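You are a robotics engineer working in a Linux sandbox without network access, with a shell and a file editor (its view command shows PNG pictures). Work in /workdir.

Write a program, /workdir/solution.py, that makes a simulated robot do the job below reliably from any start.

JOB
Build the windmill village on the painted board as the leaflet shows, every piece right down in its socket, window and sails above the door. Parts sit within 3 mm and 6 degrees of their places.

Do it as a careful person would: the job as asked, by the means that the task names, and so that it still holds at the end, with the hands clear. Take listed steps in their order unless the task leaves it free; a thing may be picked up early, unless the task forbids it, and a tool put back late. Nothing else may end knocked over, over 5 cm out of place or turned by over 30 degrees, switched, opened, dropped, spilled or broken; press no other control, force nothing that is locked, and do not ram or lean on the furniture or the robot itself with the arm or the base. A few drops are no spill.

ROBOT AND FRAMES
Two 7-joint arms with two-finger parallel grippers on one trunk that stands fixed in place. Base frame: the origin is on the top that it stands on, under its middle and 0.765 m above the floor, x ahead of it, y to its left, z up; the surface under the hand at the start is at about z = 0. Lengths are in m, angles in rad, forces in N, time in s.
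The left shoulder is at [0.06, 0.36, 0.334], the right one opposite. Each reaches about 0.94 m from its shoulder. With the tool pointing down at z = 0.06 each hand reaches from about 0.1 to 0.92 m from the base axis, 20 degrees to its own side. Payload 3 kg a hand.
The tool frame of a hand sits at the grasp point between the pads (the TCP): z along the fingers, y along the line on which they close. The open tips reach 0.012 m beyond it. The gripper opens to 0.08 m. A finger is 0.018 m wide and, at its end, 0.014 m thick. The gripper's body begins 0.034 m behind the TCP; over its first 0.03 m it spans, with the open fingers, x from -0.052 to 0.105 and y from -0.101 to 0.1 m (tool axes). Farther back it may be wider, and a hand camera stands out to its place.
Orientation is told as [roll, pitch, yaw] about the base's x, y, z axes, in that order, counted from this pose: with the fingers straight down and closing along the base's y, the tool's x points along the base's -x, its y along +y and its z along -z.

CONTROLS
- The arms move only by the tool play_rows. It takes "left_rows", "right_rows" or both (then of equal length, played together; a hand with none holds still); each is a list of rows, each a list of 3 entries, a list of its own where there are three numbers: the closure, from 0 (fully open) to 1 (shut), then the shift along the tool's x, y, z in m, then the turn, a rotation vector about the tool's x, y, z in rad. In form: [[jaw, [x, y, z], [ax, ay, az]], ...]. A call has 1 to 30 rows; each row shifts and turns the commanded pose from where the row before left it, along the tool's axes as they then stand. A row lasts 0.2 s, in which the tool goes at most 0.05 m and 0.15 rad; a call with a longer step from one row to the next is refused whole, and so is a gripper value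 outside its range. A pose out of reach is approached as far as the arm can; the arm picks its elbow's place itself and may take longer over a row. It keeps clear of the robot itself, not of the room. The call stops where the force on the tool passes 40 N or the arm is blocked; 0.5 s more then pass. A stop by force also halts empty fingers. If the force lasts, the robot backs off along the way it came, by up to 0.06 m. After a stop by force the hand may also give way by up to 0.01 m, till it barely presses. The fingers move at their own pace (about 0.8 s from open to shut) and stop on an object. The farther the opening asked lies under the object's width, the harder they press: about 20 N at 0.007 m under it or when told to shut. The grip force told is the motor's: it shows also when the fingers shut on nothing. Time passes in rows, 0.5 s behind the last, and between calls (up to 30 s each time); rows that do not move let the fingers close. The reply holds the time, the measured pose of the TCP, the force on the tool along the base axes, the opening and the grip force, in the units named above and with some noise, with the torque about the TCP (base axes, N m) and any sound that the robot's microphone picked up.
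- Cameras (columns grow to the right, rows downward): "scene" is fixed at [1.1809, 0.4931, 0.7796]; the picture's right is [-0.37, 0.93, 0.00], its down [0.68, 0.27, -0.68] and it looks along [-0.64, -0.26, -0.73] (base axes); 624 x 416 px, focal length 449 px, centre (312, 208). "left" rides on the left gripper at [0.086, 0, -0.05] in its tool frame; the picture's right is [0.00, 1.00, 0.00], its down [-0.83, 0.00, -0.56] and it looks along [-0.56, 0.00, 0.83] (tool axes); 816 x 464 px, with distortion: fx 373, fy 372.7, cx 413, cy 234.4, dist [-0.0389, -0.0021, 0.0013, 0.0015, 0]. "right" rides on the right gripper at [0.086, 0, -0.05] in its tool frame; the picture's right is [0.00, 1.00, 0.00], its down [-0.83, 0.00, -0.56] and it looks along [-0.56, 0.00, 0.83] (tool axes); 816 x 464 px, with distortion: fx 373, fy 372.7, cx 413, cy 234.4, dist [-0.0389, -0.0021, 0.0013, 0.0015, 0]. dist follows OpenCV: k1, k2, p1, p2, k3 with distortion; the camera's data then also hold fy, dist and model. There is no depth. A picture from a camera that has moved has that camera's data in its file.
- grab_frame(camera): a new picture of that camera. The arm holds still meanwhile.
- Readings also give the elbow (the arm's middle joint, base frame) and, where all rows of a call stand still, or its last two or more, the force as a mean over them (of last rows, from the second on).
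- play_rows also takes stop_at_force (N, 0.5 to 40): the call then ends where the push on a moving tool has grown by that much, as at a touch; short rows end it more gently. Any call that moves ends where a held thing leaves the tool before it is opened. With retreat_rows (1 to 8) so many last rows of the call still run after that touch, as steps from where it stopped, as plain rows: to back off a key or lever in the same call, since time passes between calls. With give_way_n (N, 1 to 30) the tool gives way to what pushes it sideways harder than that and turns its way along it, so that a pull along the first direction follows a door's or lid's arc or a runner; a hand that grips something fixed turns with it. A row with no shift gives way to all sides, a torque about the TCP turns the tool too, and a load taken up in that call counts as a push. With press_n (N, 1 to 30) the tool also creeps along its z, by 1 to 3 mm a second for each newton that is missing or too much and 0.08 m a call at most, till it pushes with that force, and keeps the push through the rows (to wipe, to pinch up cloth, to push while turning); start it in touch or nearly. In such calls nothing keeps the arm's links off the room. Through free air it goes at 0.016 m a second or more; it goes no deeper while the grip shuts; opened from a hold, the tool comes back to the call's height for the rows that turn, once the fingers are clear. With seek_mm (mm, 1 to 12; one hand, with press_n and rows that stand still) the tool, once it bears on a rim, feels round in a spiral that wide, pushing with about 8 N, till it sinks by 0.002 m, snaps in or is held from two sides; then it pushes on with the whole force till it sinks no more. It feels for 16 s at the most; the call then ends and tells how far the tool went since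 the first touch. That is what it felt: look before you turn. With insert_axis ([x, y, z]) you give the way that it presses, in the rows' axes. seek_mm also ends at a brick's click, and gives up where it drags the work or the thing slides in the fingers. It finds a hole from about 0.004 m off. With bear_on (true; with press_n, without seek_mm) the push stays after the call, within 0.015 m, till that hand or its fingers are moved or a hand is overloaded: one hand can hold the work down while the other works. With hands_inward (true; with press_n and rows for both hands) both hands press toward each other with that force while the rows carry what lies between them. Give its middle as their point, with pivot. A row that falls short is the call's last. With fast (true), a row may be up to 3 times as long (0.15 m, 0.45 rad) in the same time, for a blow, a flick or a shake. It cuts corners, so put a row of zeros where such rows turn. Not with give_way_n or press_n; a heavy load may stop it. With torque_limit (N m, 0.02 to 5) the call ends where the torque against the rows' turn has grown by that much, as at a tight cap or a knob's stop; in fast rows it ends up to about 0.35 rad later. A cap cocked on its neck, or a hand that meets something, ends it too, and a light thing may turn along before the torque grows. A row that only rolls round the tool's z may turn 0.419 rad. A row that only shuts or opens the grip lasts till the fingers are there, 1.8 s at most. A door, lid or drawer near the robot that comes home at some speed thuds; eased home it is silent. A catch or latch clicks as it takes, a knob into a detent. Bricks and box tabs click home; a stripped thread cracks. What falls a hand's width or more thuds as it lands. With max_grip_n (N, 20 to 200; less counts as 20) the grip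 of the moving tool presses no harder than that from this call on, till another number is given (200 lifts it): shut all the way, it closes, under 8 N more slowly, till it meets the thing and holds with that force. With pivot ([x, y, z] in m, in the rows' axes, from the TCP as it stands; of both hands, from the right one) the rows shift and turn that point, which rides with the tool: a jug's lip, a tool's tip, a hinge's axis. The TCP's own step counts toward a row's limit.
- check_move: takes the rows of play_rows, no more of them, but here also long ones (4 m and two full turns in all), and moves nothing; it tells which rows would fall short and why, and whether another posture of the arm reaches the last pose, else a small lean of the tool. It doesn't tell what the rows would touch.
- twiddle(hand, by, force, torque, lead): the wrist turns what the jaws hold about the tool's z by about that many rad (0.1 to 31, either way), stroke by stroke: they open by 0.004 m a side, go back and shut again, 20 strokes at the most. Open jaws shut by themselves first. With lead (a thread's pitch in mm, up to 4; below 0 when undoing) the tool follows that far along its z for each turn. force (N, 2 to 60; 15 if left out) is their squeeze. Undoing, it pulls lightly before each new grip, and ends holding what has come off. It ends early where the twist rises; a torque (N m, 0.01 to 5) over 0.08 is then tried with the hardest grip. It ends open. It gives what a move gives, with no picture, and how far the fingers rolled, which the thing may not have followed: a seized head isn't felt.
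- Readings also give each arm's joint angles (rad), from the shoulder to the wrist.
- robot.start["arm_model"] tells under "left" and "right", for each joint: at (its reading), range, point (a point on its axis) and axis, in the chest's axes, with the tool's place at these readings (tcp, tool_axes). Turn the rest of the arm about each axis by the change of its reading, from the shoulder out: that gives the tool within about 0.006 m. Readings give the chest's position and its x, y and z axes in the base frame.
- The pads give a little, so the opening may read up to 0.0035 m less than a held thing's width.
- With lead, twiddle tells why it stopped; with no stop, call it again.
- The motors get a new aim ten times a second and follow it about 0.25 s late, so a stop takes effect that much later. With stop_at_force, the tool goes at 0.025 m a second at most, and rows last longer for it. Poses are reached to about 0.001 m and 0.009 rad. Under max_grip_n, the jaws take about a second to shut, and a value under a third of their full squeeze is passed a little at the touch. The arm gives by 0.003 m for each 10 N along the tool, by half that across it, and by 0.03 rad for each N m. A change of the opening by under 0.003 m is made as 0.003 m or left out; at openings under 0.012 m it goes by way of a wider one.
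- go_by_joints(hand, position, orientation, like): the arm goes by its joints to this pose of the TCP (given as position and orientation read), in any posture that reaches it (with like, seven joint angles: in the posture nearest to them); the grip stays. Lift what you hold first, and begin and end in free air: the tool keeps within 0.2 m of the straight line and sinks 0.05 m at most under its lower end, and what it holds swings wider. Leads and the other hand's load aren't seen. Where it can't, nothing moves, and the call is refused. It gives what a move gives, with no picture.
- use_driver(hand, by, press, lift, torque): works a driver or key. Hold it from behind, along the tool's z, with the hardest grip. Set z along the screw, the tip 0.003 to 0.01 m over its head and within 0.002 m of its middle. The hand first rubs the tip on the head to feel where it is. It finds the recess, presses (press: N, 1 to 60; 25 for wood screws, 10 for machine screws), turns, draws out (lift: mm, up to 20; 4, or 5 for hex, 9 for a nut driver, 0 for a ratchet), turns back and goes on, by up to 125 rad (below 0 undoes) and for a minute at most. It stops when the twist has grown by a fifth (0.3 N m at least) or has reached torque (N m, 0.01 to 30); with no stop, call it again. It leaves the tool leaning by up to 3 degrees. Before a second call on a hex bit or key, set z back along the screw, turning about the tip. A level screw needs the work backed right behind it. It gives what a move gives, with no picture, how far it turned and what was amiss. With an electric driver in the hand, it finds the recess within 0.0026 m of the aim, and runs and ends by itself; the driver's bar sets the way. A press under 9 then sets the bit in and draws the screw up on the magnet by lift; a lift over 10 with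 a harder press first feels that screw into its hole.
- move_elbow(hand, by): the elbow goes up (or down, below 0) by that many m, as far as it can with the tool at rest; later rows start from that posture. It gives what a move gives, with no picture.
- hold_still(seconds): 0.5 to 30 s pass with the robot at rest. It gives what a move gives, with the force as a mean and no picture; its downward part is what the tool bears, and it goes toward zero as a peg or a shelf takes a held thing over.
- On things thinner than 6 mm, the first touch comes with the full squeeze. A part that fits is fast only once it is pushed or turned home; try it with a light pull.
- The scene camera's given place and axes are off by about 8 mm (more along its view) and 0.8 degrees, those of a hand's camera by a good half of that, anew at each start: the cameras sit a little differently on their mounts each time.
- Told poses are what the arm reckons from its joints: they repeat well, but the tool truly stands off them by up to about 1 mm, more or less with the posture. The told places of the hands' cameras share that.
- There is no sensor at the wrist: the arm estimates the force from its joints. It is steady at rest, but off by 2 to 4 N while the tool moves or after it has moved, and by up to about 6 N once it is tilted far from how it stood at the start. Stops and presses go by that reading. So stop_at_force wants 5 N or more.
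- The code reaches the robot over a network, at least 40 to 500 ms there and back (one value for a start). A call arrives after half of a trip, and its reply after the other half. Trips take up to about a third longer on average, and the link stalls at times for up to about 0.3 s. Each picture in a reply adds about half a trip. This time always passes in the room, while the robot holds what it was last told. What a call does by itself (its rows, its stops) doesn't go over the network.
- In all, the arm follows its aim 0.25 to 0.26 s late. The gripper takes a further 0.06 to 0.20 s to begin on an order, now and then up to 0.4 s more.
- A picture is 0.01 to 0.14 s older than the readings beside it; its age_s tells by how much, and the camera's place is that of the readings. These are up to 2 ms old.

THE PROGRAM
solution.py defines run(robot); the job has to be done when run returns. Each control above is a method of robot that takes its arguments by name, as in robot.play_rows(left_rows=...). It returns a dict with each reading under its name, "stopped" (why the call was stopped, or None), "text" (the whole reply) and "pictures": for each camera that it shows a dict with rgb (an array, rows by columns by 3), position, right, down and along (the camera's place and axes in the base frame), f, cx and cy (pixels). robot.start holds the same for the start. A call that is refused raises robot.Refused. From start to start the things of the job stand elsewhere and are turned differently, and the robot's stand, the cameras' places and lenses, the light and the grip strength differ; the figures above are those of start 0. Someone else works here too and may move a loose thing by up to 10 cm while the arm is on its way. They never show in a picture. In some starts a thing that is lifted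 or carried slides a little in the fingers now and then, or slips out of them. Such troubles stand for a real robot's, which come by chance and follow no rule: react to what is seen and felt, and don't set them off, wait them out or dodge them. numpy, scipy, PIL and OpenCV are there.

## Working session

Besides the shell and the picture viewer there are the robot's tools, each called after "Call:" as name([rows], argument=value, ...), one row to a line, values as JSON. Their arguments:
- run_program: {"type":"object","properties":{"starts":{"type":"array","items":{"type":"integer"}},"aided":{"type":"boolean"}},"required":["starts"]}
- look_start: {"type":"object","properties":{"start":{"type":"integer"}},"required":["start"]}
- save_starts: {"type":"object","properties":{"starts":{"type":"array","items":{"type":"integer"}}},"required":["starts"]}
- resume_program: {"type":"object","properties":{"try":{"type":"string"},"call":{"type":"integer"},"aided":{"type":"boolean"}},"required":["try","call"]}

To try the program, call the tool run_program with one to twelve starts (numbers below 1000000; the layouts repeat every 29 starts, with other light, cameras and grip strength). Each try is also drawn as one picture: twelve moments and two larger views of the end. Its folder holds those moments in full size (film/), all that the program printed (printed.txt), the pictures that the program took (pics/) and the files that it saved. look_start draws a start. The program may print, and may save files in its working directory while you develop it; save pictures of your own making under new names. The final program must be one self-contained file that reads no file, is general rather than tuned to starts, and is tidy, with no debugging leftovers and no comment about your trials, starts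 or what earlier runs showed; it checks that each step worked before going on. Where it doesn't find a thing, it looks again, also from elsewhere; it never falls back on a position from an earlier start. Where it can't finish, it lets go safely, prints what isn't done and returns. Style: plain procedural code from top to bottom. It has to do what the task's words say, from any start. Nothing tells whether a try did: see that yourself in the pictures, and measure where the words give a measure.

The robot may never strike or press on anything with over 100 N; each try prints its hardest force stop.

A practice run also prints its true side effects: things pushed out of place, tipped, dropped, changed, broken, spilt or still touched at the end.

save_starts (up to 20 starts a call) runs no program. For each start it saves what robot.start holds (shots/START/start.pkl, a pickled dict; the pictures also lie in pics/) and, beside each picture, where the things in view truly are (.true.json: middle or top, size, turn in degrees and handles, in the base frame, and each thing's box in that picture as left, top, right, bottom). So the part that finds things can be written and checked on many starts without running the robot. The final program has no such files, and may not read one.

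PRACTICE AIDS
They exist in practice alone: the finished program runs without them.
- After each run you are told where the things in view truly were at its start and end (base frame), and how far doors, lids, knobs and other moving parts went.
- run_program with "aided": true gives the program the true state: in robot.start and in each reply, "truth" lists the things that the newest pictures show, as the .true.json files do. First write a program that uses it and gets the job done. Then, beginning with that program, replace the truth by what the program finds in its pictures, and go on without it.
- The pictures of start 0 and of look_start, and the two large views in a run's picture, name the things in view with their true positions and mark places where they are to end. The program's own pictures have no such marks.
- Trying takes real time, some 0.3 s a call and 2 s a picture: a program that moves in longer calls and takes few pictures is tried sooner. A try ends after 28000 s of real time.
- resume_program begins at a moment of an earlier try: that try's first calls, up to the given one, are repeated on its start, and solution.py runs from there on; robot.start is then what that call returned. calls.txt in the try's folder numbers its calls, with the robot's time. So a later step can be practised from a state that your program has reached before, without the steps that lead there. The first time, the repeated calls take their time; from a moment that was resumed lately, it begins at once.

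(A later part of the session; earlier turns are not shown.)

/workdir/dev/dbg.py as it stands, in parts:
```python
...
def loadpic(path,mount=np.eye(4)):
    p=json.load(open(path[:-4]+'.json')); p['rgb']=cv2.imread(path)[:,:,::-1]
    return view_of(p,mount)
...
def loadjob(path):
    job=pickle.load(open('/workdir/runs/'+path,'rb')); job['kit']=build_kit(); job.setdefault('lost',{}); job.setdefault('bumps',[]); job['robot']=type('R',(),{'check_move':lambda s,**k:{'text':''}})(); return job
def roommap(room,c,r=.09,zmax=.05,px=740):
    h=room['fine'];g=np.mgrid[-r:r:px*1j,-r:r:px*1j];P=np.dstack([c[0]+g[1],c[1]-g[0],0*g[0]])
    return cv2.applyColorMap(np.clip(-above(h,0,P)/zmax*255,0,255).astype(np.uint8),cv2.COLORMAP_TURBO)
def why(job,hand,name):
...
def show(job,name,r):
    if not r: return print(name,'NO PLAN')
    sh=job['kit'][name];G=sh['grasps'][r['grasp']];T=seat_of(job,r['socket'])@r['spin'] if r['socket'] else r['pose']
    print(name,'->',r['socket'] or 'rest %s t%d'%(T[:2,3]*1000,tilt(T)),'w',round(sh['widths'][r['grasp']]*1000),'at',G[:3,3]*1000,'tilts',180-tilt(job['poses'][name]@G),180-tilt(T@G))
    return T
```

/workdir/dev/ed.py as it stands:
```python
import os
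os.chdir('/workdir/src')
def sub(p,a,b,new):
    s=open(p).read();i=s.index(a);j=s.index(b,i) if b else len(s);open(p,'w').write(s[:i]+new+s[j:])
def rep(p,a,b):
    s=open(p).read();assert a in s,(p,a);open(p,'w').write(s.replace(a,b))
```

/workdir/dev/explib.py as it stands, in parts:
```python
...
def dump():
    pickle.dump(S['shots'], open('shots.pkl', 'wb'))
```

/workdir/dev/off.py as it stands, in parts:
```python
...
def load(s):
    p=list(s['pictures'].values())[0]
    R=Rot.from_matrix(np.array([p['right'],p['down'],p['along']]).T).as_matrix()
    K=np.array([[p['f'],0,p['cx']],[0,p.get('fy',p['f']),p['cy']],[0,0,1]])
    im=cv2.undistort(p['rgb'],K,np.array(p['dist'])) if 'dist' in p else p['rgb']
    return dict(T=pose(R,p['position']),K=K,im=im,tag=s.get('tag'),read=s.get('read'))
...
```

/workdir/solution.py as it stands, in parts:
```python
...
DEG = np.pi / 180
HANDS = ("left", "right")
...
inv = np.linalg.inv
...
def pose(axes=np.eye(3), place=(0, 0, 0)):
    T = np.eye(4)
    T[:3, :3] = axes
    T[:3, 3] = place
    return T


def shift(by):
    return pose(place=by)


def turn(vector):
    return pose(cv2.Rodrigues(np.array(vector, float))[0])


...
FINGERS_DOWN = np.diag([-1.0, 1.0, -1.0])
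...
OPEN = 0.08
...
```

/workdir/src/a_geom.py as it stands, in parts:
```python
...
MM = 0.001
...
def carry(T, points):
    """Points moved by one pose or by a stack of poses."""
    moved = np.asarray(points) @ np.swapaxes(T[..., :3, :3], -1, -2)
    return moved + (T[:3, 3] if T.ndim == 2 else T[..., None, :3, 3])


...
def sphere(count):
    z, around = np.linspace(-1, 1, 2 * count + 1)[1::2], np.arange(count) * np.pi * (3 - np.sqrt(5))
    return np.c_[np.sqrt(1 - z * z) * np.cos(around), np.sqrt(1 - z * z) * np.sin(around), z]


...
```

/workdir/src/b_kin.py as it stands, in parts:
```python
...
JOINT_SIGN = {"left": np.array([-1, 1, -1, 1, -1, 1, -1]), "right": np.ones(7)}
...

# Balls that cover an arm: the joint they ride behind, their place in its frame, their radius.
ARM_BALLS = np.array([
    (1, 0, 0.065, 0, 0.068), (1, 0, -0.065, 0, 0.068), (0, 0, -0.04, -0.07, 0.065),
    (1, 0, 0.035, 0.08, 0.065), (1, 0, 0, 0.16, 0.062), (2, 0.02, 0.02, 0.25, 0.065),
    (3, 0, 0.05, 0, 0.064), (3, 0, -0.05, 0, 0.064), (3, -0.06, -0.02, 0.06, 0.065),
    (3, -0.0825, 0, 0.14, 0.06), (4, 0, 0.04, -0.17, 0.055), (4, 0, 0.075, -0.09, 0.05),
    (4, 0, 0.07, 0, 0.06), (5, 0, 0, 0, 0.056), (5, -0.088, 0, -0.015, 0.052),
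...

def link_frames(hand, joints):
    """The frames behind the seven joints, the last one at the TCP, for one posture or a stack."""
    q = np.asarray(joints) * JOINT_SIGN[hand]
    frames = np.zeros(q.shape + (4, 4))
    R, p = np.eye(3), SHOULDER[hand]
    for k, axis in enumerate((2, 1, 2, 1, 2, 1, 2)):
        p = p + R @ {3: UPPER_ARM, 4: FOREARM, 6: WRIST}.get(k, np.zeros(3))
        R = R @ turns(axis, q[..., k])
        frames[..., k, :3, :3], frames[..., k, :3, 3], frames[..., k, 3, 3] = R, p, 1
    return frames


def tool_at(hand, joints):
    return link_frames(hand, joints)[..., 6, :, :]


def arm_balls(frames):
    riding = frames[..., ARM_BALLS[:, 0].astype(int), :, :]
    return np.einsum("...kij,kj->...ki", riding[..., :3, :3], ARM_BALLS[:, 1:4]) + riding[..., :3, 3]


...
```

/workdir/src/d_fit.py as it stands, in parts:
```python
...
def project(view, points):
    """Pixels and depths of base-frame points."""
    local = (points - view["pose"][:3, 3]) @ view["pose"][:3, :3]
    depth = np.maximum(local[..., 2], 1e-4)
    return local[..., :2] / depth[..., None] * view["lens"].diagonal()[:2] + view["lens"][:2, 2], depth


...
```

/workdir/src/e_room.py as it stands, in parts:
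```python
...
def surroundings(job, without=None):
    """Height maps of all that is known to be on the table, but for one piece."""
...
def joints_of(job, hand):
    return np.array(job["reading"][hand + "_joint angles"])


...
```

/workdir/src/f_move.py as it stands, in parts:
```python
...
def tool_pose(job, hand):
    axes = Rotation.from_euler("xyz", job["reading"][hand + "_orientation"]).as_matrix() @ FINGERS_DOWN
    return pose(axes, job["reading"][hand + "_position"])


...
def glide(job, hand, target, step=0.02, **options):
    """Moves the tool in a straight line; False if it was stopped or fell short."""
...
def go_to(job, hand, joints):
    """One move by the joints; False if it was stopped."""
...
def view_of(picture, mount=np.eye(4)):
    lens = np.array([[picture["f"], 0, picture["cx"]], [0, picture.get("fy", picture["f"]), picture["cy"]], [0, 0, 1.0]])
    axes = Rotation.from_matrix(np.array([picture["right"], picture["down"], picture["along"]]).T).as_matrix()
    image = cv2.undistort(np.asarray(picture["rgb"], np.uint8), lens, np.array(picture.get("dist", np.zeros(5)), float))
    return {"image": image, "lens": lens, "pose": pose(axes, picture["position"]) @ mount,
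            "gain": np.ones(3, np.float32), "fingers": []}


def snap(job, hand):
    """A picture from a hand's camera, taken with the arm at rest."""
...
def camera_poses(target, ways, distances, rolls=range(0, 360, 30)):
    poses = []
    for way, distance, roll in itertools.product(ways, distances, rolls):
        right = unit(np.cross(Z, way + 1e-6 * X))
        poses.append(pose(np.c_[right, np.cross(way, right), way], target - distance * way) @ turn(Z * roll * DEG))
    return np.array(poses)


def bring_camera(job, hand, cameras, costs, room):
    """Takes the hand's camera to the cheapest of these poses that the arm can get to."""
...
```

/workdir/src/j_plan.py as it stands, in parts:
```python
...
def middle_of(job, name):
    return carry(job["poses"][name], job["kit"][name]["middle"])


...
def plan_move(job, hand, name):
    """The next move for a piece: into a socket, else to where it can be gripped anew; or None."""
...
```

```bash
cd /workdir; cat src/*.py > solution.py; cat >> solution.py <<'E'

def run(robot):
    import pickle
    job = {"robot": robot, "reading": robot.start, "chance": np.random.default_rng(0), "kit": {},
           "working": None, "held": None, "opening": dict.fromkeys(HANDS, OPEN), "mount": {}, "gain": {},
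           "poses": {}, "lost": {}, "seated": [], "moves": 0, "bumps": [], "failed": [], "unmarked": set(),
           "clutter": np.zeros((0, 3)), "tall": box(np.arange(.3,.75,.005),np.arange(-.18,.03,.005),(.27,)), "hanging": np.zeros((0, 3))}
    job["aim"] = {hand: tool_pose(job, hand) for hand in HANDS}
    job["camera"] = {hand: inv(job["aim"][hand]) @ view_of(robot.start["pictures"][hand])["pose"] for hand in HANDS}
    job['board']=shift((.549,.183,.0187))
    glide(job,'left',pose(FINGERS_DOWN,(.5,.36,.4)))
    glide(job,'right',pose(FINGERS_DOWN,(.5,-.15,.45)))
    cams=camera_poses(np.array([.5,.36,.5]),[Y],(.27,.3),(0,180,90,270))
    print(bring_camera(job,'right',cams,np.zeros(len(cams)),surroundings(job)))
    out=[]
    for a in (0,45,90,-45,-90,-135):
        glide(job,'left',shift((.5,.36,.4))@turn(Z*a*DEG)@pose(FINGERS_DOWN))
        v=snap(job,'right');out.append((v,tool_pose(job,'left'),joints_of(job,'left')))
    for a in (0,):
        glide(job,'left',shift((.5,.36,.4))@pose(FINGERS_DOWN))
        glide(job,'left',shift((.5,.3,.48))@turn(X*-80*DEG)@pose(FINGERS_DOWN))
        v=snap(job,'right');out.append((v,tool_pose(job,'left'),joints_of(job,'left')))
    pickle.dump(out,open('hand.pkl','wb'))
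E
python3 -c "import solution"
```

```text
(no output)
```

Call:
run_program(starts=[0])

```text
start 0: the program ran to its end; ended at 41 s after 25 calls; force stops 0; side effects: none; picture: runs/032_start0/film.png
truly, at the start (base frame, m): painted village board middle [0.549, 0.183, 0.01], turned 180.0 degrees; mill tower foot middle [0.751, 0.413, 0.038], turned -145.0 degrees; mill tower top middle [0.858, 0.391, 0.033], turned 109.0 degrees; well roof middle [0.849, 0.201, 0.028], turned -55.0 degrees; mill roof middle [0.757, 0.299, 0.034], turned -5.0 degrees; sail cross middle [0.262, 0.318, 0.03], turned -16.0 degrees; tall cypress middle [0.35, 0.208, 0.071], turned 179.0 degrees; stone well middle [0.632, 0.34, 0.016], turned 175.0 degrees; stone bridge middle [0.205, 0.47, 0.02], turned 46.0 degrees; little olive tree middle [0.365, 0.124, 0.034], turned 153.0 degrees; clay donkey middle [0.34, 0.437, 0.037], turned 164.0 degrees; short cypress middle [0.861, 0.3, 0.02], turned -61.0 degrees; windmill leaflet middle [0.522, -0.073, 0.133], turned 168.0 degrees; flower bunch middle [0.926, -0.019, 0.254], turned 90.0 degrees; village piece tray middle [0.282, 0.319, 0.014], turned 179.0 degrees; village piece tray middle [0.818, 0.316, 0.012], turned 180.0 degrees
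truly, at the end (base frame, m): painted village board middle [0.549, 0.183, 0.01], turned 180.0 degrees; mill tower foot middle [0.751, 0.413, 0.038], turned -145.0 degrees; mill tower top middle [0.858, 0.391, 0.033], turned 109.0 degrees; well roof middle [0.849, 0.201, 0.028], turned -55.0 degrees; mill roof middle [0.757, 0.299, 0.034], turned -5.0 degrees; sail cross middle [0.262, 0.318, 0.03], turned -16.0 degrees; tall cypress middle [0.35, 0.208, 0.071], turned 179.0 degrees; stone well middle [0.632, 0.34, 0.016], turned 175.0 degrees; stone bridge middle [0.205, 0.47, 0.02], turned 46.0 degrees; little olive tree middle [0.365, 0.124, 0.034], turned 153.0 degrees; clay donkey middle [0.34, 0.437, 0.037], turned 164.0 degrees; short cypress middle [0.861, 0.3, 0.02], turned -61.0 degrees
True
```

```bash
cd /workdir/dev; cat > t17.py <<'E'
from dbg import *
out=pickle.load(open('/workdir/runs/032_start0/hand.pkl','rb'))
ims=[]
for v,T,q in out:
    im=cv2.resize(np.ascontiguousarray(v['image'][:,:,::-1]),None,fx=1.5,fy=1.5,interpolation=cv2.INTER_CUBIC)
    hs=[np.array(h)*MM for h in HAND_HULLS]+[(np.array(h)*MM+Y*.04)*(1,s,1) for h in FINGER_HULLS for s in (1,-1)]
    for h in hs:
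        p=(project(v,carry(T,h))[0]+.5)*1.5-.5
        cv2.polylines(im,[cv2.convexHull((p*16).astype(np.int32))],True,(0,200,0),1,cv2.LINE_AA,4)
    for b,r in zip(arm_balls(link_frames('left',q))[12:],ARM_BALLS[12:,4]):
        p,d=project(v,b); cv2.circle(im,tuple((p*1.5).astype(int).tolist()),int(1.5*r*373/d),(255,0,255),1)
    ims.append(im[:,300:924])
cv2.imwrite('/workdir/v/a.png',np.vstack([np.hstack([ims[i] for i in (0,1,2)]),np.hstack([ims[i] for i in (4,5,6)])]))
E
python3 t17.py
```

```text
(no output)
```

View /workdir/v/a.png

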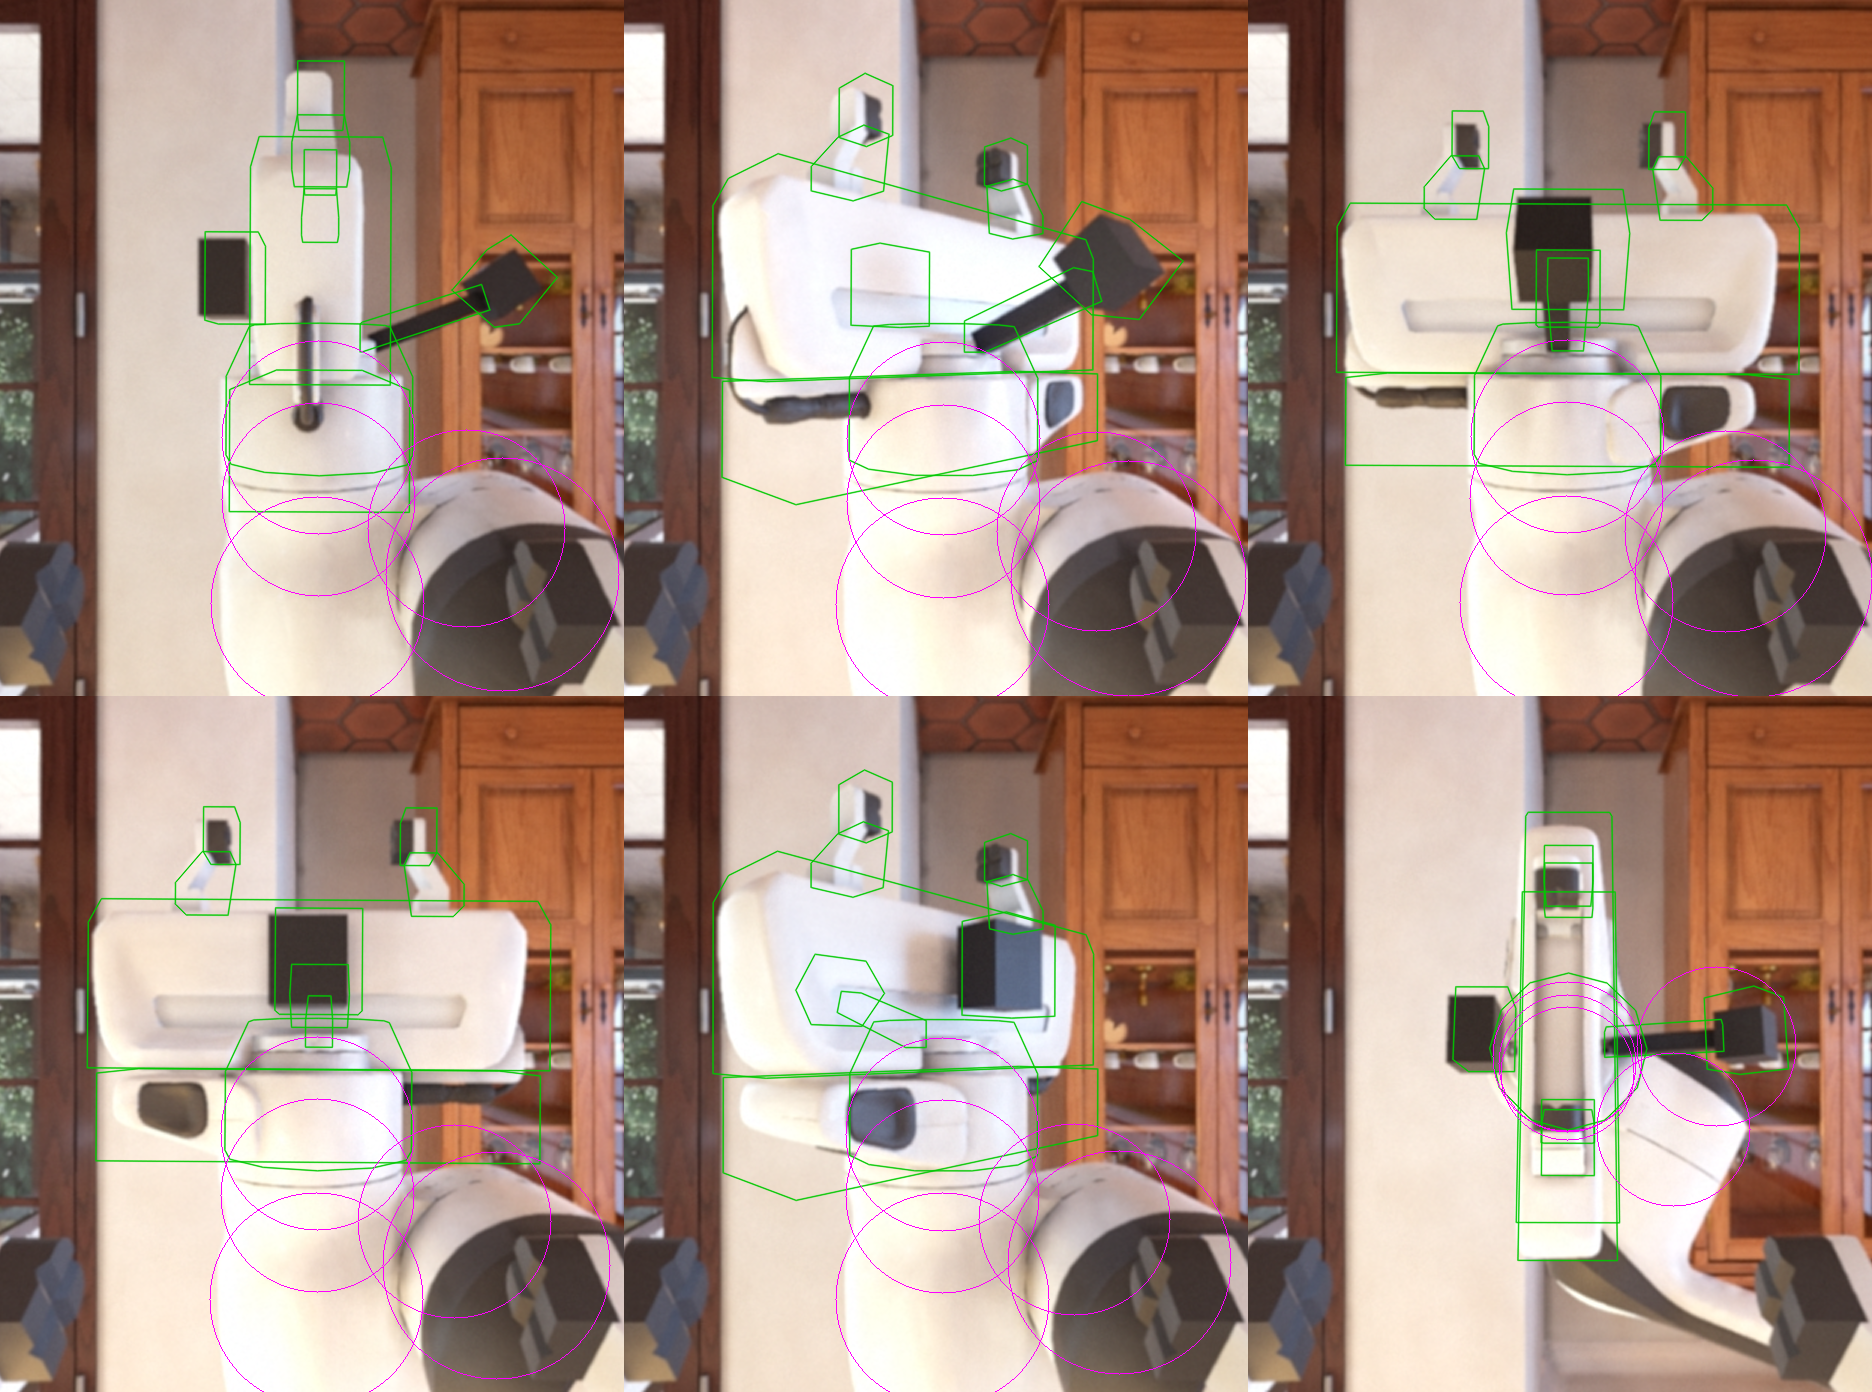

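```bash
cd /workdir; cat src/a_geom.py src/b_kin.py > solution.py; cat >> solution.py <<'E'
def go(robot,q):
    T=tool_at('left',np.array(q));a=Rotation.from_matrix(T[:3,:3]@FINGERS_DOWN).as_euler('xyz')
    return robot.go_by_joints(hand='left',position=T[:3,3].tolist(),orientation=a.tolist(),like=list(q))
def tell(robot,*a):
    t=robot.grab_frame(camera='scene').get('truth')
    t=t['things'] if isinstance(t,dict) and 'things' in t else t
    print(*a,[(x['name'][:6],x['centre'],x['yaw'],x['tilt']) for x in t if x['name'] in('mill roof','sail cross')])
def run(robot):
    S=np.loadtxt('/workdir/runs/025_start109/swings.txt')
    for r in S[(S[:,0]>=687)&(S[:,0]<=711)]: go(robot,r[9:16]); tell(robot,r[0])
    r=S[S[:,0]==712][0]
    for s in (.2,.4,.5,.6,.7,.8,.9,1):
        go(robot,r[2:9]+s*(r[9:16]-r[2:9])); tell(robot,s)
E
awk '$1>=680&&$1<=715' runs/025_start109/swings.txt | cut -d' ' -f1,3-16,24; grep -n "c6[89][0-9]\|c7[0-3][0-9]" runs/025_start109/log.txt | head -20
```

```text
680 0.087 0.204 0.005 2.215 0.867 0.862 -2.096 0.226 0.197 0.016 2.036 0.114 0.933 -1.929 1.9
683 0.25 0.197 -0.007 2.037 0.119 0.934 -1.929 0.255 0.145 0.135 2.13 -0.261 0.941 -0.813 3.1
684 0.248 0.147 0.143 2.128 -0.262 0.944 -0.812 0.26 0.094 0.276 2.222 -0.64 0.949 0.302 2.4
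687 0.398 0.093 0.138 2.22 -0.627 0.946 0.295 0.204 0.843 -0.054 1.429 -0.521 0.557 -0.59 4.1
688 0.195 0.845 -0.042 1.428 -0.531 0.557 -0.586 0.194 0.939 -0.049 1.391 -0.573 0.507 -0.534 1.1
691 0.208 0.937 -0.066 1.396 -0.548 0.497 -0.546 0.257 1.064 -0.124 1.086 -0.298 0.906 1.418 4.1
695 0.271 1.063 -0.147 1.089 -0.271 0.901 1.405 0.178 1.022 -0.055 1.232 0.145 0.628 0.24 2.5
696 0.175 1.021 -0.051 1.232 0.141 0.628 0.239 0.084 0.98 0.036 1.375 0.561 0.355 -0.925 2.4
711 0.056 0.991 0.072 1.374 0.515 0.339 -0.906 0.069 0.889 0.047 1.422 0.5 0.393 -0.869 1.6
712 0.068 0.888 0.049 1.424 0.496 0.391 -0.866 -0.089 0.599 0.218 1.981 0.596 0.756 -2.208 2.7
50: 944 c687  look l sail cross True 0.79 2 mid [596.1 176.5 132.7] tilt 83  err 0.6 -0.2 2.7
51: 944 c687 == stone well
52: 954 c694  look l stone well True 0.87 2 mid [859.3 274.1  24.3] tilt 0  
53: 955 c694   plan l stone well w 34 at [ 0.  0. 28.] tilts 30 30
54:1000 c727    touch [-0.3  0.3 -0.1]
55:1006 c729    release at -0.6 0.5 -0.3 -0.2 0.1 -165.3
56:1017 c738  look l stone well True 0.88 2 mid [632.5 230.9  26.1] tilt 0  err 0.4 -0.4 0.1
57:1017 c738 == well roof
```

Call:
resume_program(try="025_start109", call=697, aided=true)

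```text
start 109: the program ran to its end; ended at 977 s after 28 calls; force stops 0; side effects: none; picture: runs/033_start109/film.png
truly, at the start (base frame, m): painted village board middle [0.549, 0.183, 0.01], turned -180.0 degrees; mill tower foot middle [0.634, 0.37, 0.03], turned -85.0 degrees; mill tower top middle [0.769, 0.31, 0.033], turned 124.0 degrees; well roof middle [0.789, 0.427, 0.021], turned 156.0 degrees; mill roof middle [0.519, 0.414, 0.026], turned -108.0 degrees; sail cross middle [0.28, 0.42, 0.03], turned -28.0 degrees; tall cypress middle [0.35, 0.208, 0.071], turned 179.0 degrees; stone well middle [0.859, 0.274, 0.024], turned 168.0 degrees; stone bridge middle [0.177, 0.3, 0.02], turned -180.0 degrees; little olive tree middle [0.276, 0.15, 0.034], turned 149.0 degrees; clay donkey middle [0.168, 0.415, 0.021], turned -85.0 degrees; short cypress middle [0.831, 0.367, 0.02], turned 88.0 degrees; windmill leaflet middle [0.526, -0.039, 0.133], turned 177.0 degrees; flower bunch middle [0.926, -0.019, 0.254], turned 90.0 degrees; village piece tray middle [0.282, 0.319, 0.014], turned 179.0 degrees; flower jug middle [0.946, -0.001, 0.101], turned 40.0 degrees
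truly, at the end (base frame, m): painted village board middle [0.549, 0.183, 0.01], turned -180.0 degrees; mill tower foot middle [0.594, 0.149, 0.04], turned -180.0 degrees; mill tower top middle [0.594, 0.144, 0.087], turned -178.0 degrees; well roof middle [0.789, 0.427, 0.021], turned 156.0 degrees; mill roof middle [0.593, 0.148, 0.13], turned -170.0 degrees; sail cross middle [0.587, 0.178, 0.133], turned -165.0 degrees; tall cypress middle [0.527, 0.115, 0.073], turned 32.0 degrees; stone well middle [0.859, 0.274, 0.024], turned 168.0 degrees; stone bridge middle [0.177, 0.3, 0.02], turned -180.0 degrees; little olive tree middle [0.454, 0.133, 0.044], turned 149.0 degrees; clay donkey middle [0.167, 0.415, 0.021], turned -85.0 degrees; short cypress middle [0.652, 0.117, 0.053], turned -55.0 degrees; village piece tray middle [0.833, 0.314, 0.012], turned -179.0 degrees; windmill leaflet middle [0.526, -0.039, 0.133], turned 177.0 degrees; village piece tray middle [0.282, 0.319, 0.014], turned 179.0 degrees; flower jug middle [0.946, -0.001, 0.101], turned 40.0 degrees
687.0 [('mill r', [0.595, 0.146, 0.13], 180.0, 0), ('sail c', [0.596, 0.178, 0.133], 180.0, 83)]
688.0 [('mill r', [0.593, 0.148, 0.13], -170.0, 0), ('sail c', [0.587, 0.178, 0.133], -165.0, 83)]
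691.0 [('mill r', [0.593, 0.148, 0.13], -170.0, 0), ('sail c', [0.587, 0.178, 0.133], -165.0, 83)]
695.0 [('mill r', [0.593, 0.148, 0.13], -170.0, 0), ('sail c', [0.587, 0.178, 0.133], -165.0, 83)]
696.0 [('mill r', [0.593, 0.148, 0.13], -170.0, 0), ('sail c', [0.587, 0.178, 0.133], -165.0, 83)]
711.0 [('mill r', [0.593, 0.148, 0.13], -170.0, 0), ('sail c', [0.587, 0.178, 0.133], -165.0, 83)]
0.2 [('mill r', [0.593, 0.148, 0.13], -170.0, 0), ('sail c', [0.587, 0.178, 0.133], -165.0, 83)]
0.4 [('mill r', [0.593, 0.148, 0.13], -170.0, 0), ('sail c', [0.587, 0.178, 0.133], -165.0, 83)]
0.5 [('mill r', [0.593, 0.148, 0.13], -170.0, 0), ('sail c', [0.587, 0.178, 0.133], -165.0, 83)]
0.6 [('mill r', [0.593, 0.148, 0.13], -170.0, 0), ('sail c', [0.587, 0.178, 0.133], -165.0, 83)]
0.7 [('mill r', [0.593, 0.148, 0.13], -170.0, 0), ('sail c', [0.587, 0.178, 0.133], -165.0, 83)]
0.8 [('mill r', [0.593, 0.148, 0.13], -170.0, 0), ('sail c', [0.587, 0.178, 0.133], -165.0, 83)]
0.9 [('mill r', [0.593, 0.148, 0.13], -170.0, 0), ('sail c', [0.587, 0.178, 0.133], -165.0, 83)]
1 [('mill r', [0.593, 0.148, 0.13], -170.0, 0), ('sail c', [0.587, 0.178, 0.133], -165.0, 83)]
```

```bash
cd /workdir/dev; cat > t18.py <<'E'
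from dbg import *
job=loadjob('025_start109/job687.pkl')
P=carry(job['poses']['sail cross'],job['kit']['sail cross']['points'])
for q in ([0.195,0.845,-0.042,1.428,-0.531,0.557,-0.586],[0.208,0.937,-0.066,1.396,-0.548,0.497,-0.546]):
    F=link_frames('left',np.array(q));print('tool',F[6][:3,3]*1000,'z',F[6][:3,2],'x',F[6][:3,0])
    H=carry(F[6],HAND_FINE);d,i=cKDTree(P).query(H);k=d.argmin();print('hand',d[k]*1000,HAND_FINE[k]*1000,'sail pt in tool',carry(inv(F[6]),P[i[k]])*1000,P[i[k]]*1000)
    B=arm_balls(F);print((cKDTree(P).query(B)[0]-ARM_BALLS[:,4])*1000)
fs=sorted(glob.glob('/workdir/runs/033_start109/pics/*scene.png'));print(fs[:4])
ims=[]
for f,q in zip(fs[:2],([0.195,0.845,-0.042,1.428,-0.531,0.557,-0.586],[0.208,0.937,-0.066,1.396,-0.548,0.497,-0.546])):
    v=loadpic(f);c=project(v,np.array([.66,.2,.17]))[0].astype(int)
    ims.append(cv2.resize(v['image'][c[1]-100:c[1]+100,c[0]-100:c[0]+100,::-1],None,fx=3.5,fy=3.5,interpolation=cv2.INTER_CUBIC))
cv2.imwrite('/workdir/v/a.png',np.hstack(ims))
E
python3 t18.py
```

```text
tool [840.97 252.56 131.58] z [ 0.4   0.23 -0.89] x [-0.4   0.91  0.06]
hand 51.21130518365131 [   7. -103. -110.] sail pt in tool [   7.8  -152.94 -121.31] [663.49 180.34 169.7 ]
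[482.42 462.55 451.8  441.24 410.58 378.06 328.82 302.2  266.79 220.41 202.65 196.38 144.27  84.   125.81 113.84 107.23]
tool [840.76 251.72  83.15] z [ 0.4   0.23 -0.89] x [-0.4   0.91  0.06]
hand 37.11864836684714 [   7.  -96. -150.] sail pt in tool [  11.15 -130.02 -164.26] [663.49 180.34 169.7 ]
[481.64 463.36 452.31 434.27 396.53 355.88 301.89 272.58 232.34 184.23 168.65 162.2  117.06  52.02  89.13  83.53  85.38]
['/workdir/runs/033_start109/pics/754_scene.png', '/workdir/runs/033_start109/pics/756_scene.png', '/workdir/runs/033_start109/pics/758_scene.png', '/workdir/runs/033_start109/pics/760_scene.png']
```

View /workdir/v/a.png

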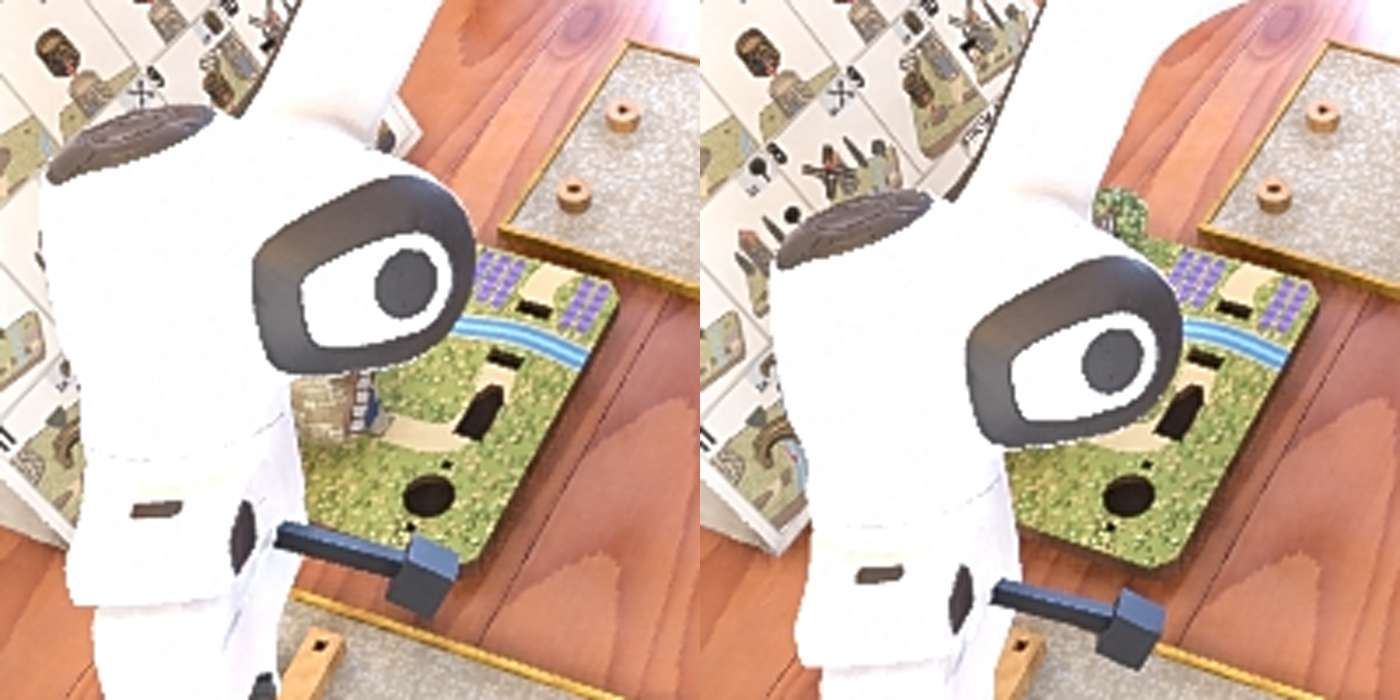

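```bash
cd /workdir/dev; cat > t19.py <<'E'
from dbg import *
def draw(v,hand,q,k=1.5):
    im=cv2.resize(np.ascontiguousarray(v['image'][:,:,::-1]),None,fx=k,fy=k,interpolation=cv2.INTER_CUBIC)
    for n,(b,r) in enumerate(zip(arm_balls(link_frames(hand,np.array(q))),ARM_BALLS[:,4])):
        p,d=project(v,b)
        if d>.05: cv2.circle(im,tuple((p*k).astype(int).tolist()),int(k*r*v['lens'][0,0]/d),(255,0,255),1); cv2.putText(im,str(n),tuple((p*k).astype(int).tolist()),0,.5,(255,0,0),2)
    return im
v=loadpic('/workdir/runs/033_start109/pics/756_scene.png')
cv2.imwrite('/workdir/v/a.png',draw(v,'left',[0.208,0.937,-0.066,1.396,-0.548,0.497,-0.546]))
E
python3 t19.py
```

```text
(no output)
```

View /workdir/v/a.png

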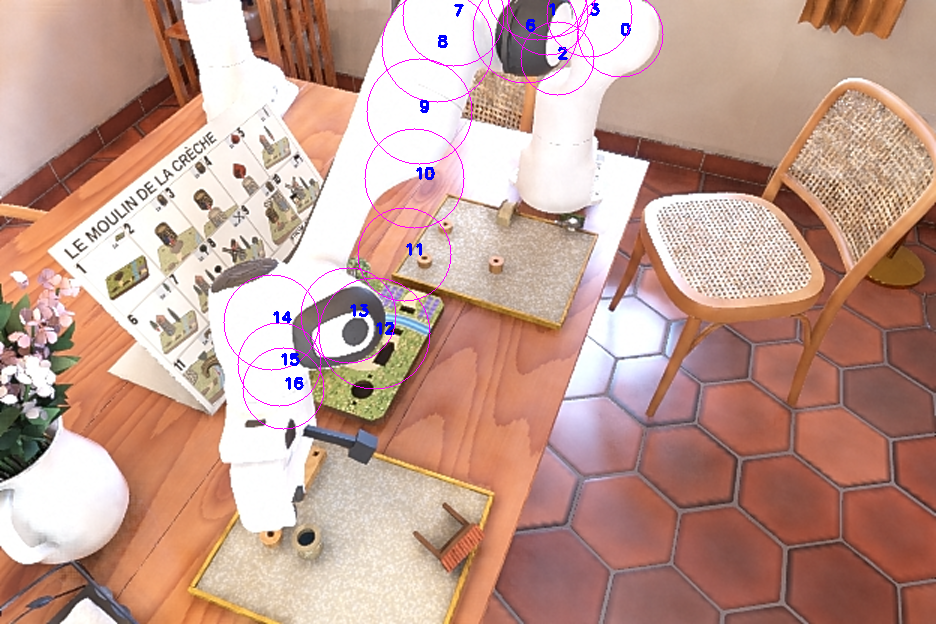

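```bash
cd /workdir; cat src/*.py > solution.py; cat >> solution.py <<'E'

def run(robot):
    import pickle
    job = {"robot": robot, "reading": robot.start, "chance": np.random.default_rng(0), "kit": {},
           "working": None, "held": None, "opening": dict.fromkeys(HANDS, OPEN), "mount": {}, "gain": {},
           "poses": {}, "lost": {}, "seated": [], "moves": 0, "bumps": [], "failed": [], "unmarked": set(),
           "clutter": np.zeros((0, 3)), "tall": box(np.arange(.3,.75,.005),np.arange(-.18,.03,.005),(.27,)), "hanging": np.zeros((0, 3))}
    job["aim"] = {hand: tool_pose(job, hand) for hand in HANDS}
    job["camera"] = {hand: inv(job["aim"][hand]) @ view_of(robot.start["pictures"][hand])["pose"] for hand in HANDS}
    job['board']=shift((.549,.183,.0187))
    glide(job,'left',pose(FINGERS_DOWN,(.5,.36,.42)))
    glide(job,'right',pose(FINGERS_DOWN,(.5,-.15,.45)))
    glide(job,'right',pose(FINGERS_DOWN,(.5,-.36,.42)))
    out=[]
    for hand,other,s in (('left','right',1),('right','left',-1)):
        go_to(job,hand,np.array([0,0,0,1.6,0,1.55,0]))
        cams=camera_poses(np.array([.3,.36*s,.55]),[Y*s],(.6,),(0,180))
        print(bring_camera(job,other,cams,np.zeros(len(cams)),surroundings(job)))
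        for q in ([0,0,0,1.6,0,1.55,0],[0,0,0,1.6,1.5,1.55,0],[-1.2,0,0,1.8,0,1.0,0]):
            go_to(job,hand,np.array(q,float))
            out.append((snap(job,other),hand,joints_of(job,hand)))
        go_to(job,hand,np.array([0,0,0,1.6,0,1.55,0]))
    pickle.dump(out,open('arm.pkl','wb'))
E
python3 -c "import solution"
```

```text
(no output)
```

Call:
run_program(starts=[0])

```text
start 0: the program ran to its end; ended at 48 s after 28 calls; force stops 0; side effects: none; picture: runs/034_start0/film.png
truly, at the start (base frame, m): painted village board middle [0.549, 0.183, 0.01], turned 180.0 degrees; mill tower foot middle [0.751, 0.413, 0.038], turned -145.0 degrees; mill tower top middle [0.858, 0.391, 0.033], turned 109.0 degrees; well roof middle [0.849, 0.201, 0.028], turned -55.0 degrees; mill roof middle [0.757, 0.299, 0.034], turned -5.0 degrees; sail cross middle [0.262, 0.318, 0.03], turned -16.0 degrees; tall cypress middle [0.35, 0.208, 0.071], turned 179.0 degrees; stone well middle [0.632, 0.34, 0.016], turned 175.0 degrees; stone bridge middle [0.205, 0.47, 0.02], turned 46.0 degrees; little olive tree middle [0.365, 0.124, 0.034], turned 153.0 degrees; clay donkey middle [0.34, 0.437, 0.037], turned 164.0 degrees; short cypress middle [0.861, 0.3, 0.02], turned -61.0 degrees; windmill leaflet middle [0.522, -0.073, 0.133], turned 168.0 degrees; flower bunch middle [0.926, -0.019, 0.254], turned 90.0 degrees; village piece tray middle [0.282, 0.319, 0.014], turned 179.0 degrees; village piece tray middle [0.818, 0.316, 0.012], turned 180.0 degrees
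truly, at the end (base frame, m): painted village board middle [0.549, 0.183, 0.01], turned 180.0 degrees; mill tower foot middle [0.751, 0.413, 0.038], turned -145.0 degrees; mill tower top middle [0.858, 0.391, 0.033], turned 109.0 degrees; well roof middle [0.849, 0.201, 0.028], turned -55.0 degrees; mill roof middle [0.757, 0.299, 0.034], turned -5.0 degrees; sail cross middle [0.262, 0.318, 0.03], turned -16.0 degrees; tall cypress middle [0.35, 0.208, 0.071], turned 179.0 degrees; stone well middle [0.632, 0.34, 0.016], turned 175.0 degrees; stone bridge middle [0.205, 0.47, 0.02], turned 46.0 degrees; little olive tree middle [0.365, 0.124, 0.034], turned 153.0 degrees; clay donkey middle [0.34, 0.437, 0.037], turned 164.0 degrees; short cypress middle [0.861, 0.3, 0.02], turned -61.0 degrees
True
True
```

```bash
cd /workdir/dev; python3 - <<'E'
from ed import *
rep('b_kin.py','''def arm_balls(frames):
    riding = frames[..., ARM_BALLS[:, 0].astype(int), :, :]
    return np.einsum("...kij,kj->...ki", riding[..., :3, :3], ARM_BALLS[:, 1:4]) + riding[..., :3, 3]
''','''def arm_balls(hand, frames):
    riding = frames[..., ARM_BALLS[:, 0].astype(int), :, :]
    places = ARM_BALLS[:, 1:4] * (1, JOINT_SIGN[hand][0], 1)
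    return np.einsum("...kij,kj->...ki", riding[..., :3, :3], places) + riding[..., :3, 3]
''')
rep('b_kin.py','# Balls that cover an arm: the joint they ride behind, their place in its frame, their radius.','# Balls that cover the right arm (the left one is its mirror image):\n# the joint they ride behind, their place in its frame, their radius.')
E
cd ..; grep -n "arm_balls(" src/*.py
```

```text
src/b_kin.py:40:def arm_balls(hand, frames):
src/e_room.py:75:    middles = np.vstack([arm_balls(frames), carry(frames[6], on_hand), POST_BALLS[:, :3]])
src/e_room.py:86:    balls, radii = arm_balls(frames), ARM_BALLS[:, 4]
src/f_move.py:84:                job["bumps"].append(arm_balls(link_frames(hand, joints_of(job, hand))))
src/h_stereo.py:55:    own = gap_to_balls(cloud[:, :3], arm_balls(link_frames(hand, joints_of(job, hand))), ARM_BALLS[:, 4])
```

```bash
cd /workdir; sed -i 's/np.vstack(\[arm_balls(frames)/np.vstack([arm_balls(other, frames)/; s/= arm_balls(frames)/= arm_balls(hand, frames)/' src/e_room.py; sed -i 's/arm_balls(link_frames(hand/arm_balls(hand, link_frames(hand/' src/f_move.py src/h_stereo.py; cd dev; cat > t19.py <<'E'
from dbg import *
def draw(v,hand,q,k=1.1):
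    im=cv2.resize(np.ascontiguousarray(v['image'][:,:,::-1]),None,fx=k,fy=k,interpolation=cv2.INTER_CUBIC)
    for n,(b,r) in enumerate(zip(arm_balls(hand,link_frames(hand,np.array(q))),ARM_BALLS[:,4])):
        p,d=project(v,b+sphere(300)*r)
        if d.min()>.05: cv2.polylines(im,[cv2.convexHull((p*k*16).astype(np.int32))],True,(255,0,255),1,cv2.LINE_AA,4)
    im=im[:,130:770]
    return im[::-1,::-1] if v['pose'][2,1]>0 else im
ims=[draw(*a) for a in pickle.load(open('/workdir/runs/034_start0/arm.pkl','rb'))]
cv2.imwrite('/workdir/v/a.png',np.vstack([np.hstack(ims[:3]),np.hstack(ims[3:])]))
E
python3 t19.py
```

```text
(no output)
```

View /workdir/v/a.png

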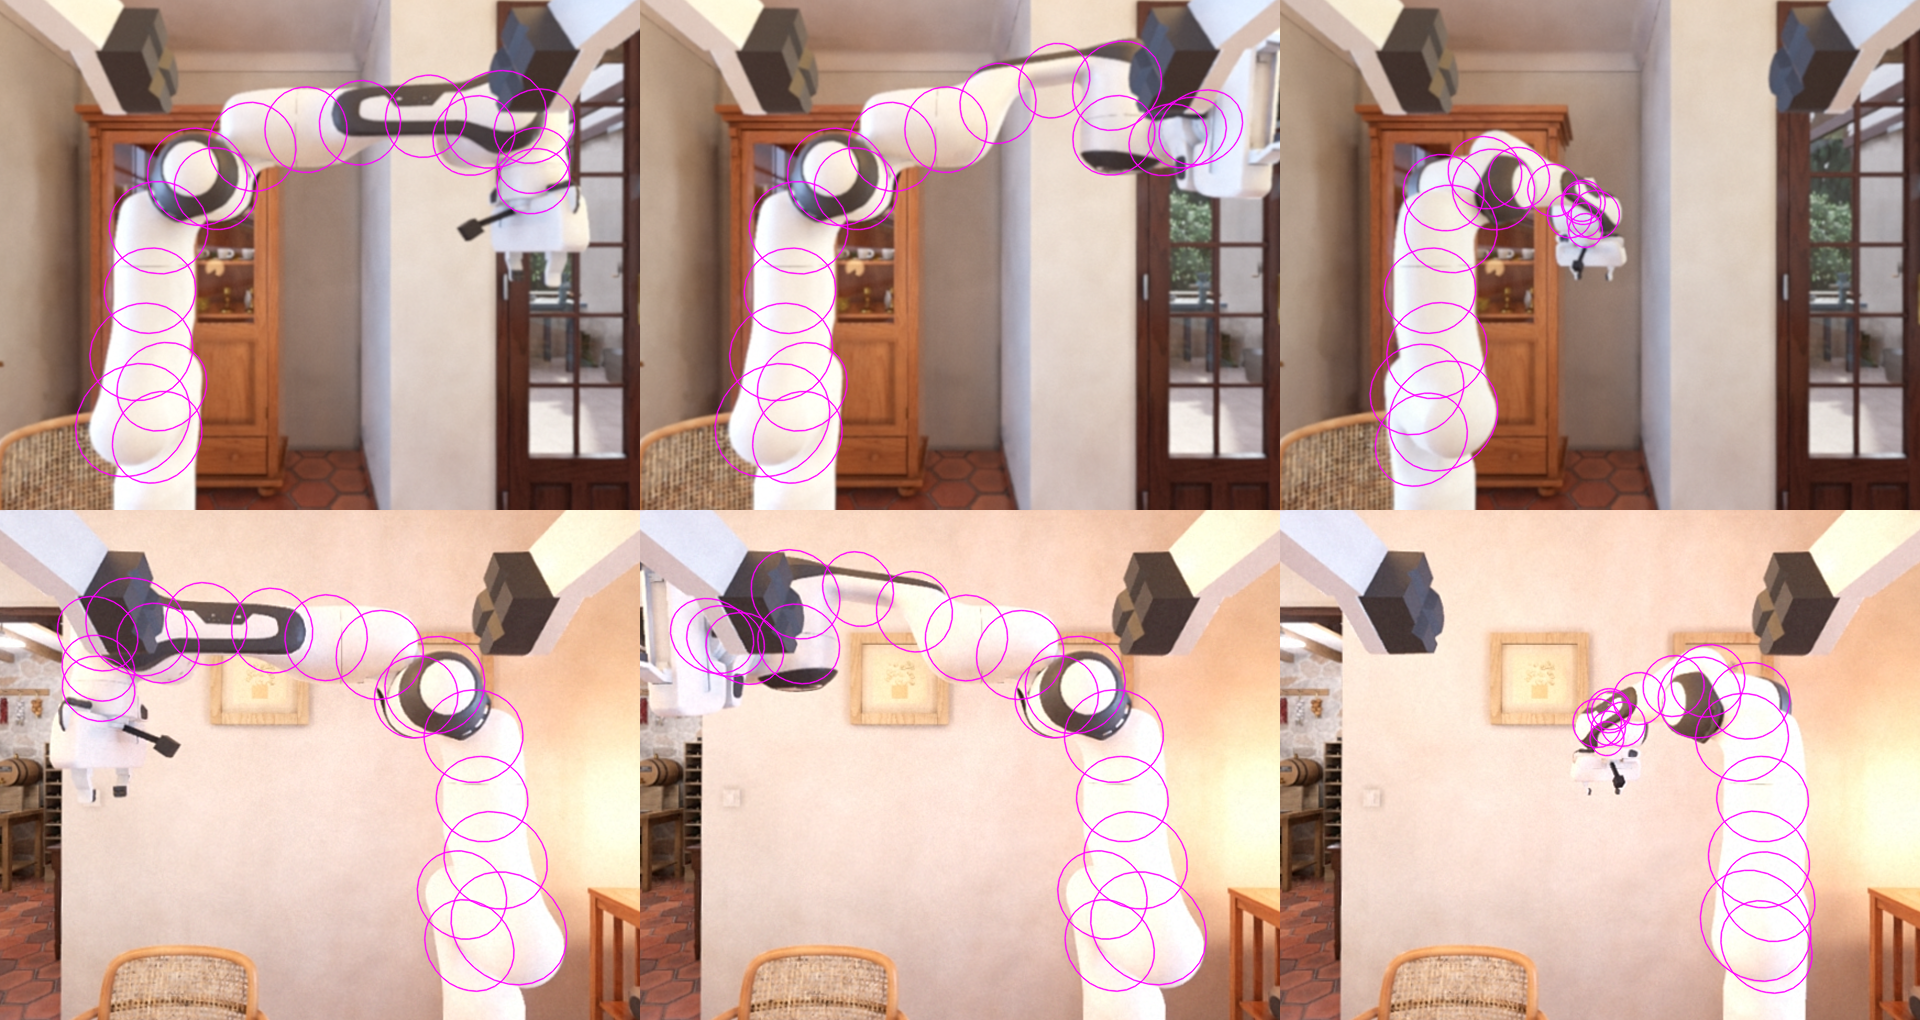

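```bash
cd /workdir/dev; python3 - <<'E'
from ed import *
sub('b_kin.py','    (3, 0, 0.05, 0, 0.064)','\n\n\ndef link_frames','''    (3, 0, 0.055, 0, 0.068), (3, 0, -0.055, 0, 0.068), (3, -0.075, -0.01, 0.07, 0.068),
    (3, -0.0825, 0, 0.14, 0.06), (4, 0, 0.04, -0.17, 0.055), (4, 0, 0.08, -0.09, 0.05),
    (4, 0, 0.08, 0, 0.062), (5, 0, 0, 0, 0.06), (5, -0.088, 0, -0.04, 0.055),
    (5, -0.088, 0, 0.015, 0.05), (5, -0.088, 0, 0.06, 0.048)])''')
E
cat > t20.py <<'E'
from dbg import *
job=loadjob('025_start104/noplan866.pkl');name='stone bridge'
T=job['poses'][name];print(T,middle_of(job,name),job['seated'],job['lost'].keys(),len(job['failed']))
why(job,'left',name)
t=time.time();show(job,name,plan_move(job,'left',name));print(time.time()-t)
room=surroundings(job)
fs=sorted(glob.glob('/workdir/runs/025_start104/ov/0866*bridge.jpg'));print(fs)
cv2.imwrite('/workdir/v/a.png',np.hstack([roommap(room,middle_of(job,name),.14,px=600),np.vstack([cv2.imread(f) for f in fs[:2]])]))
E
python3 t20.py
```

```text
[[ 0.96  0.1   0.27  0.22]
 [ 0.27  0.02 -0.96  0.36]
 [-0.1   0.99 -0.01  0.02]
 [ 0.    0.    0.    1.  ]] [0.22 0.35 0.02] ['tower foot', 'tower top', 'mill roof', 'tall cypress', 'short cypress', 'olive tree', 'sail cross', 'stone well', 'well roof'] dict_keys([]) 0
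w 0.03910676734464524 clear 333 finger best -14.0 0 closed 0 hand 0 crowd 0 stance 0
w 0.06 clear 420 finger best 8.3 148 closed 196 hand 204 crowd 2 stance 2
spots [[0.57, 0.42], [0.51, 0.38], [0.65, 0.42], [0.61, 0.36], [0.51, 0.46], [0.55, 0.32], [0.33, 0.12], [0.2, 0.04]]
stone bridge NO PLAN
1.7277514934539795
['/workdir/runs/025_start104/ov/0866_0_look_stonebridge.jpg', '/workdir/runs/025_start104/ov/0866_1_look_stonebridge.jpg']
```

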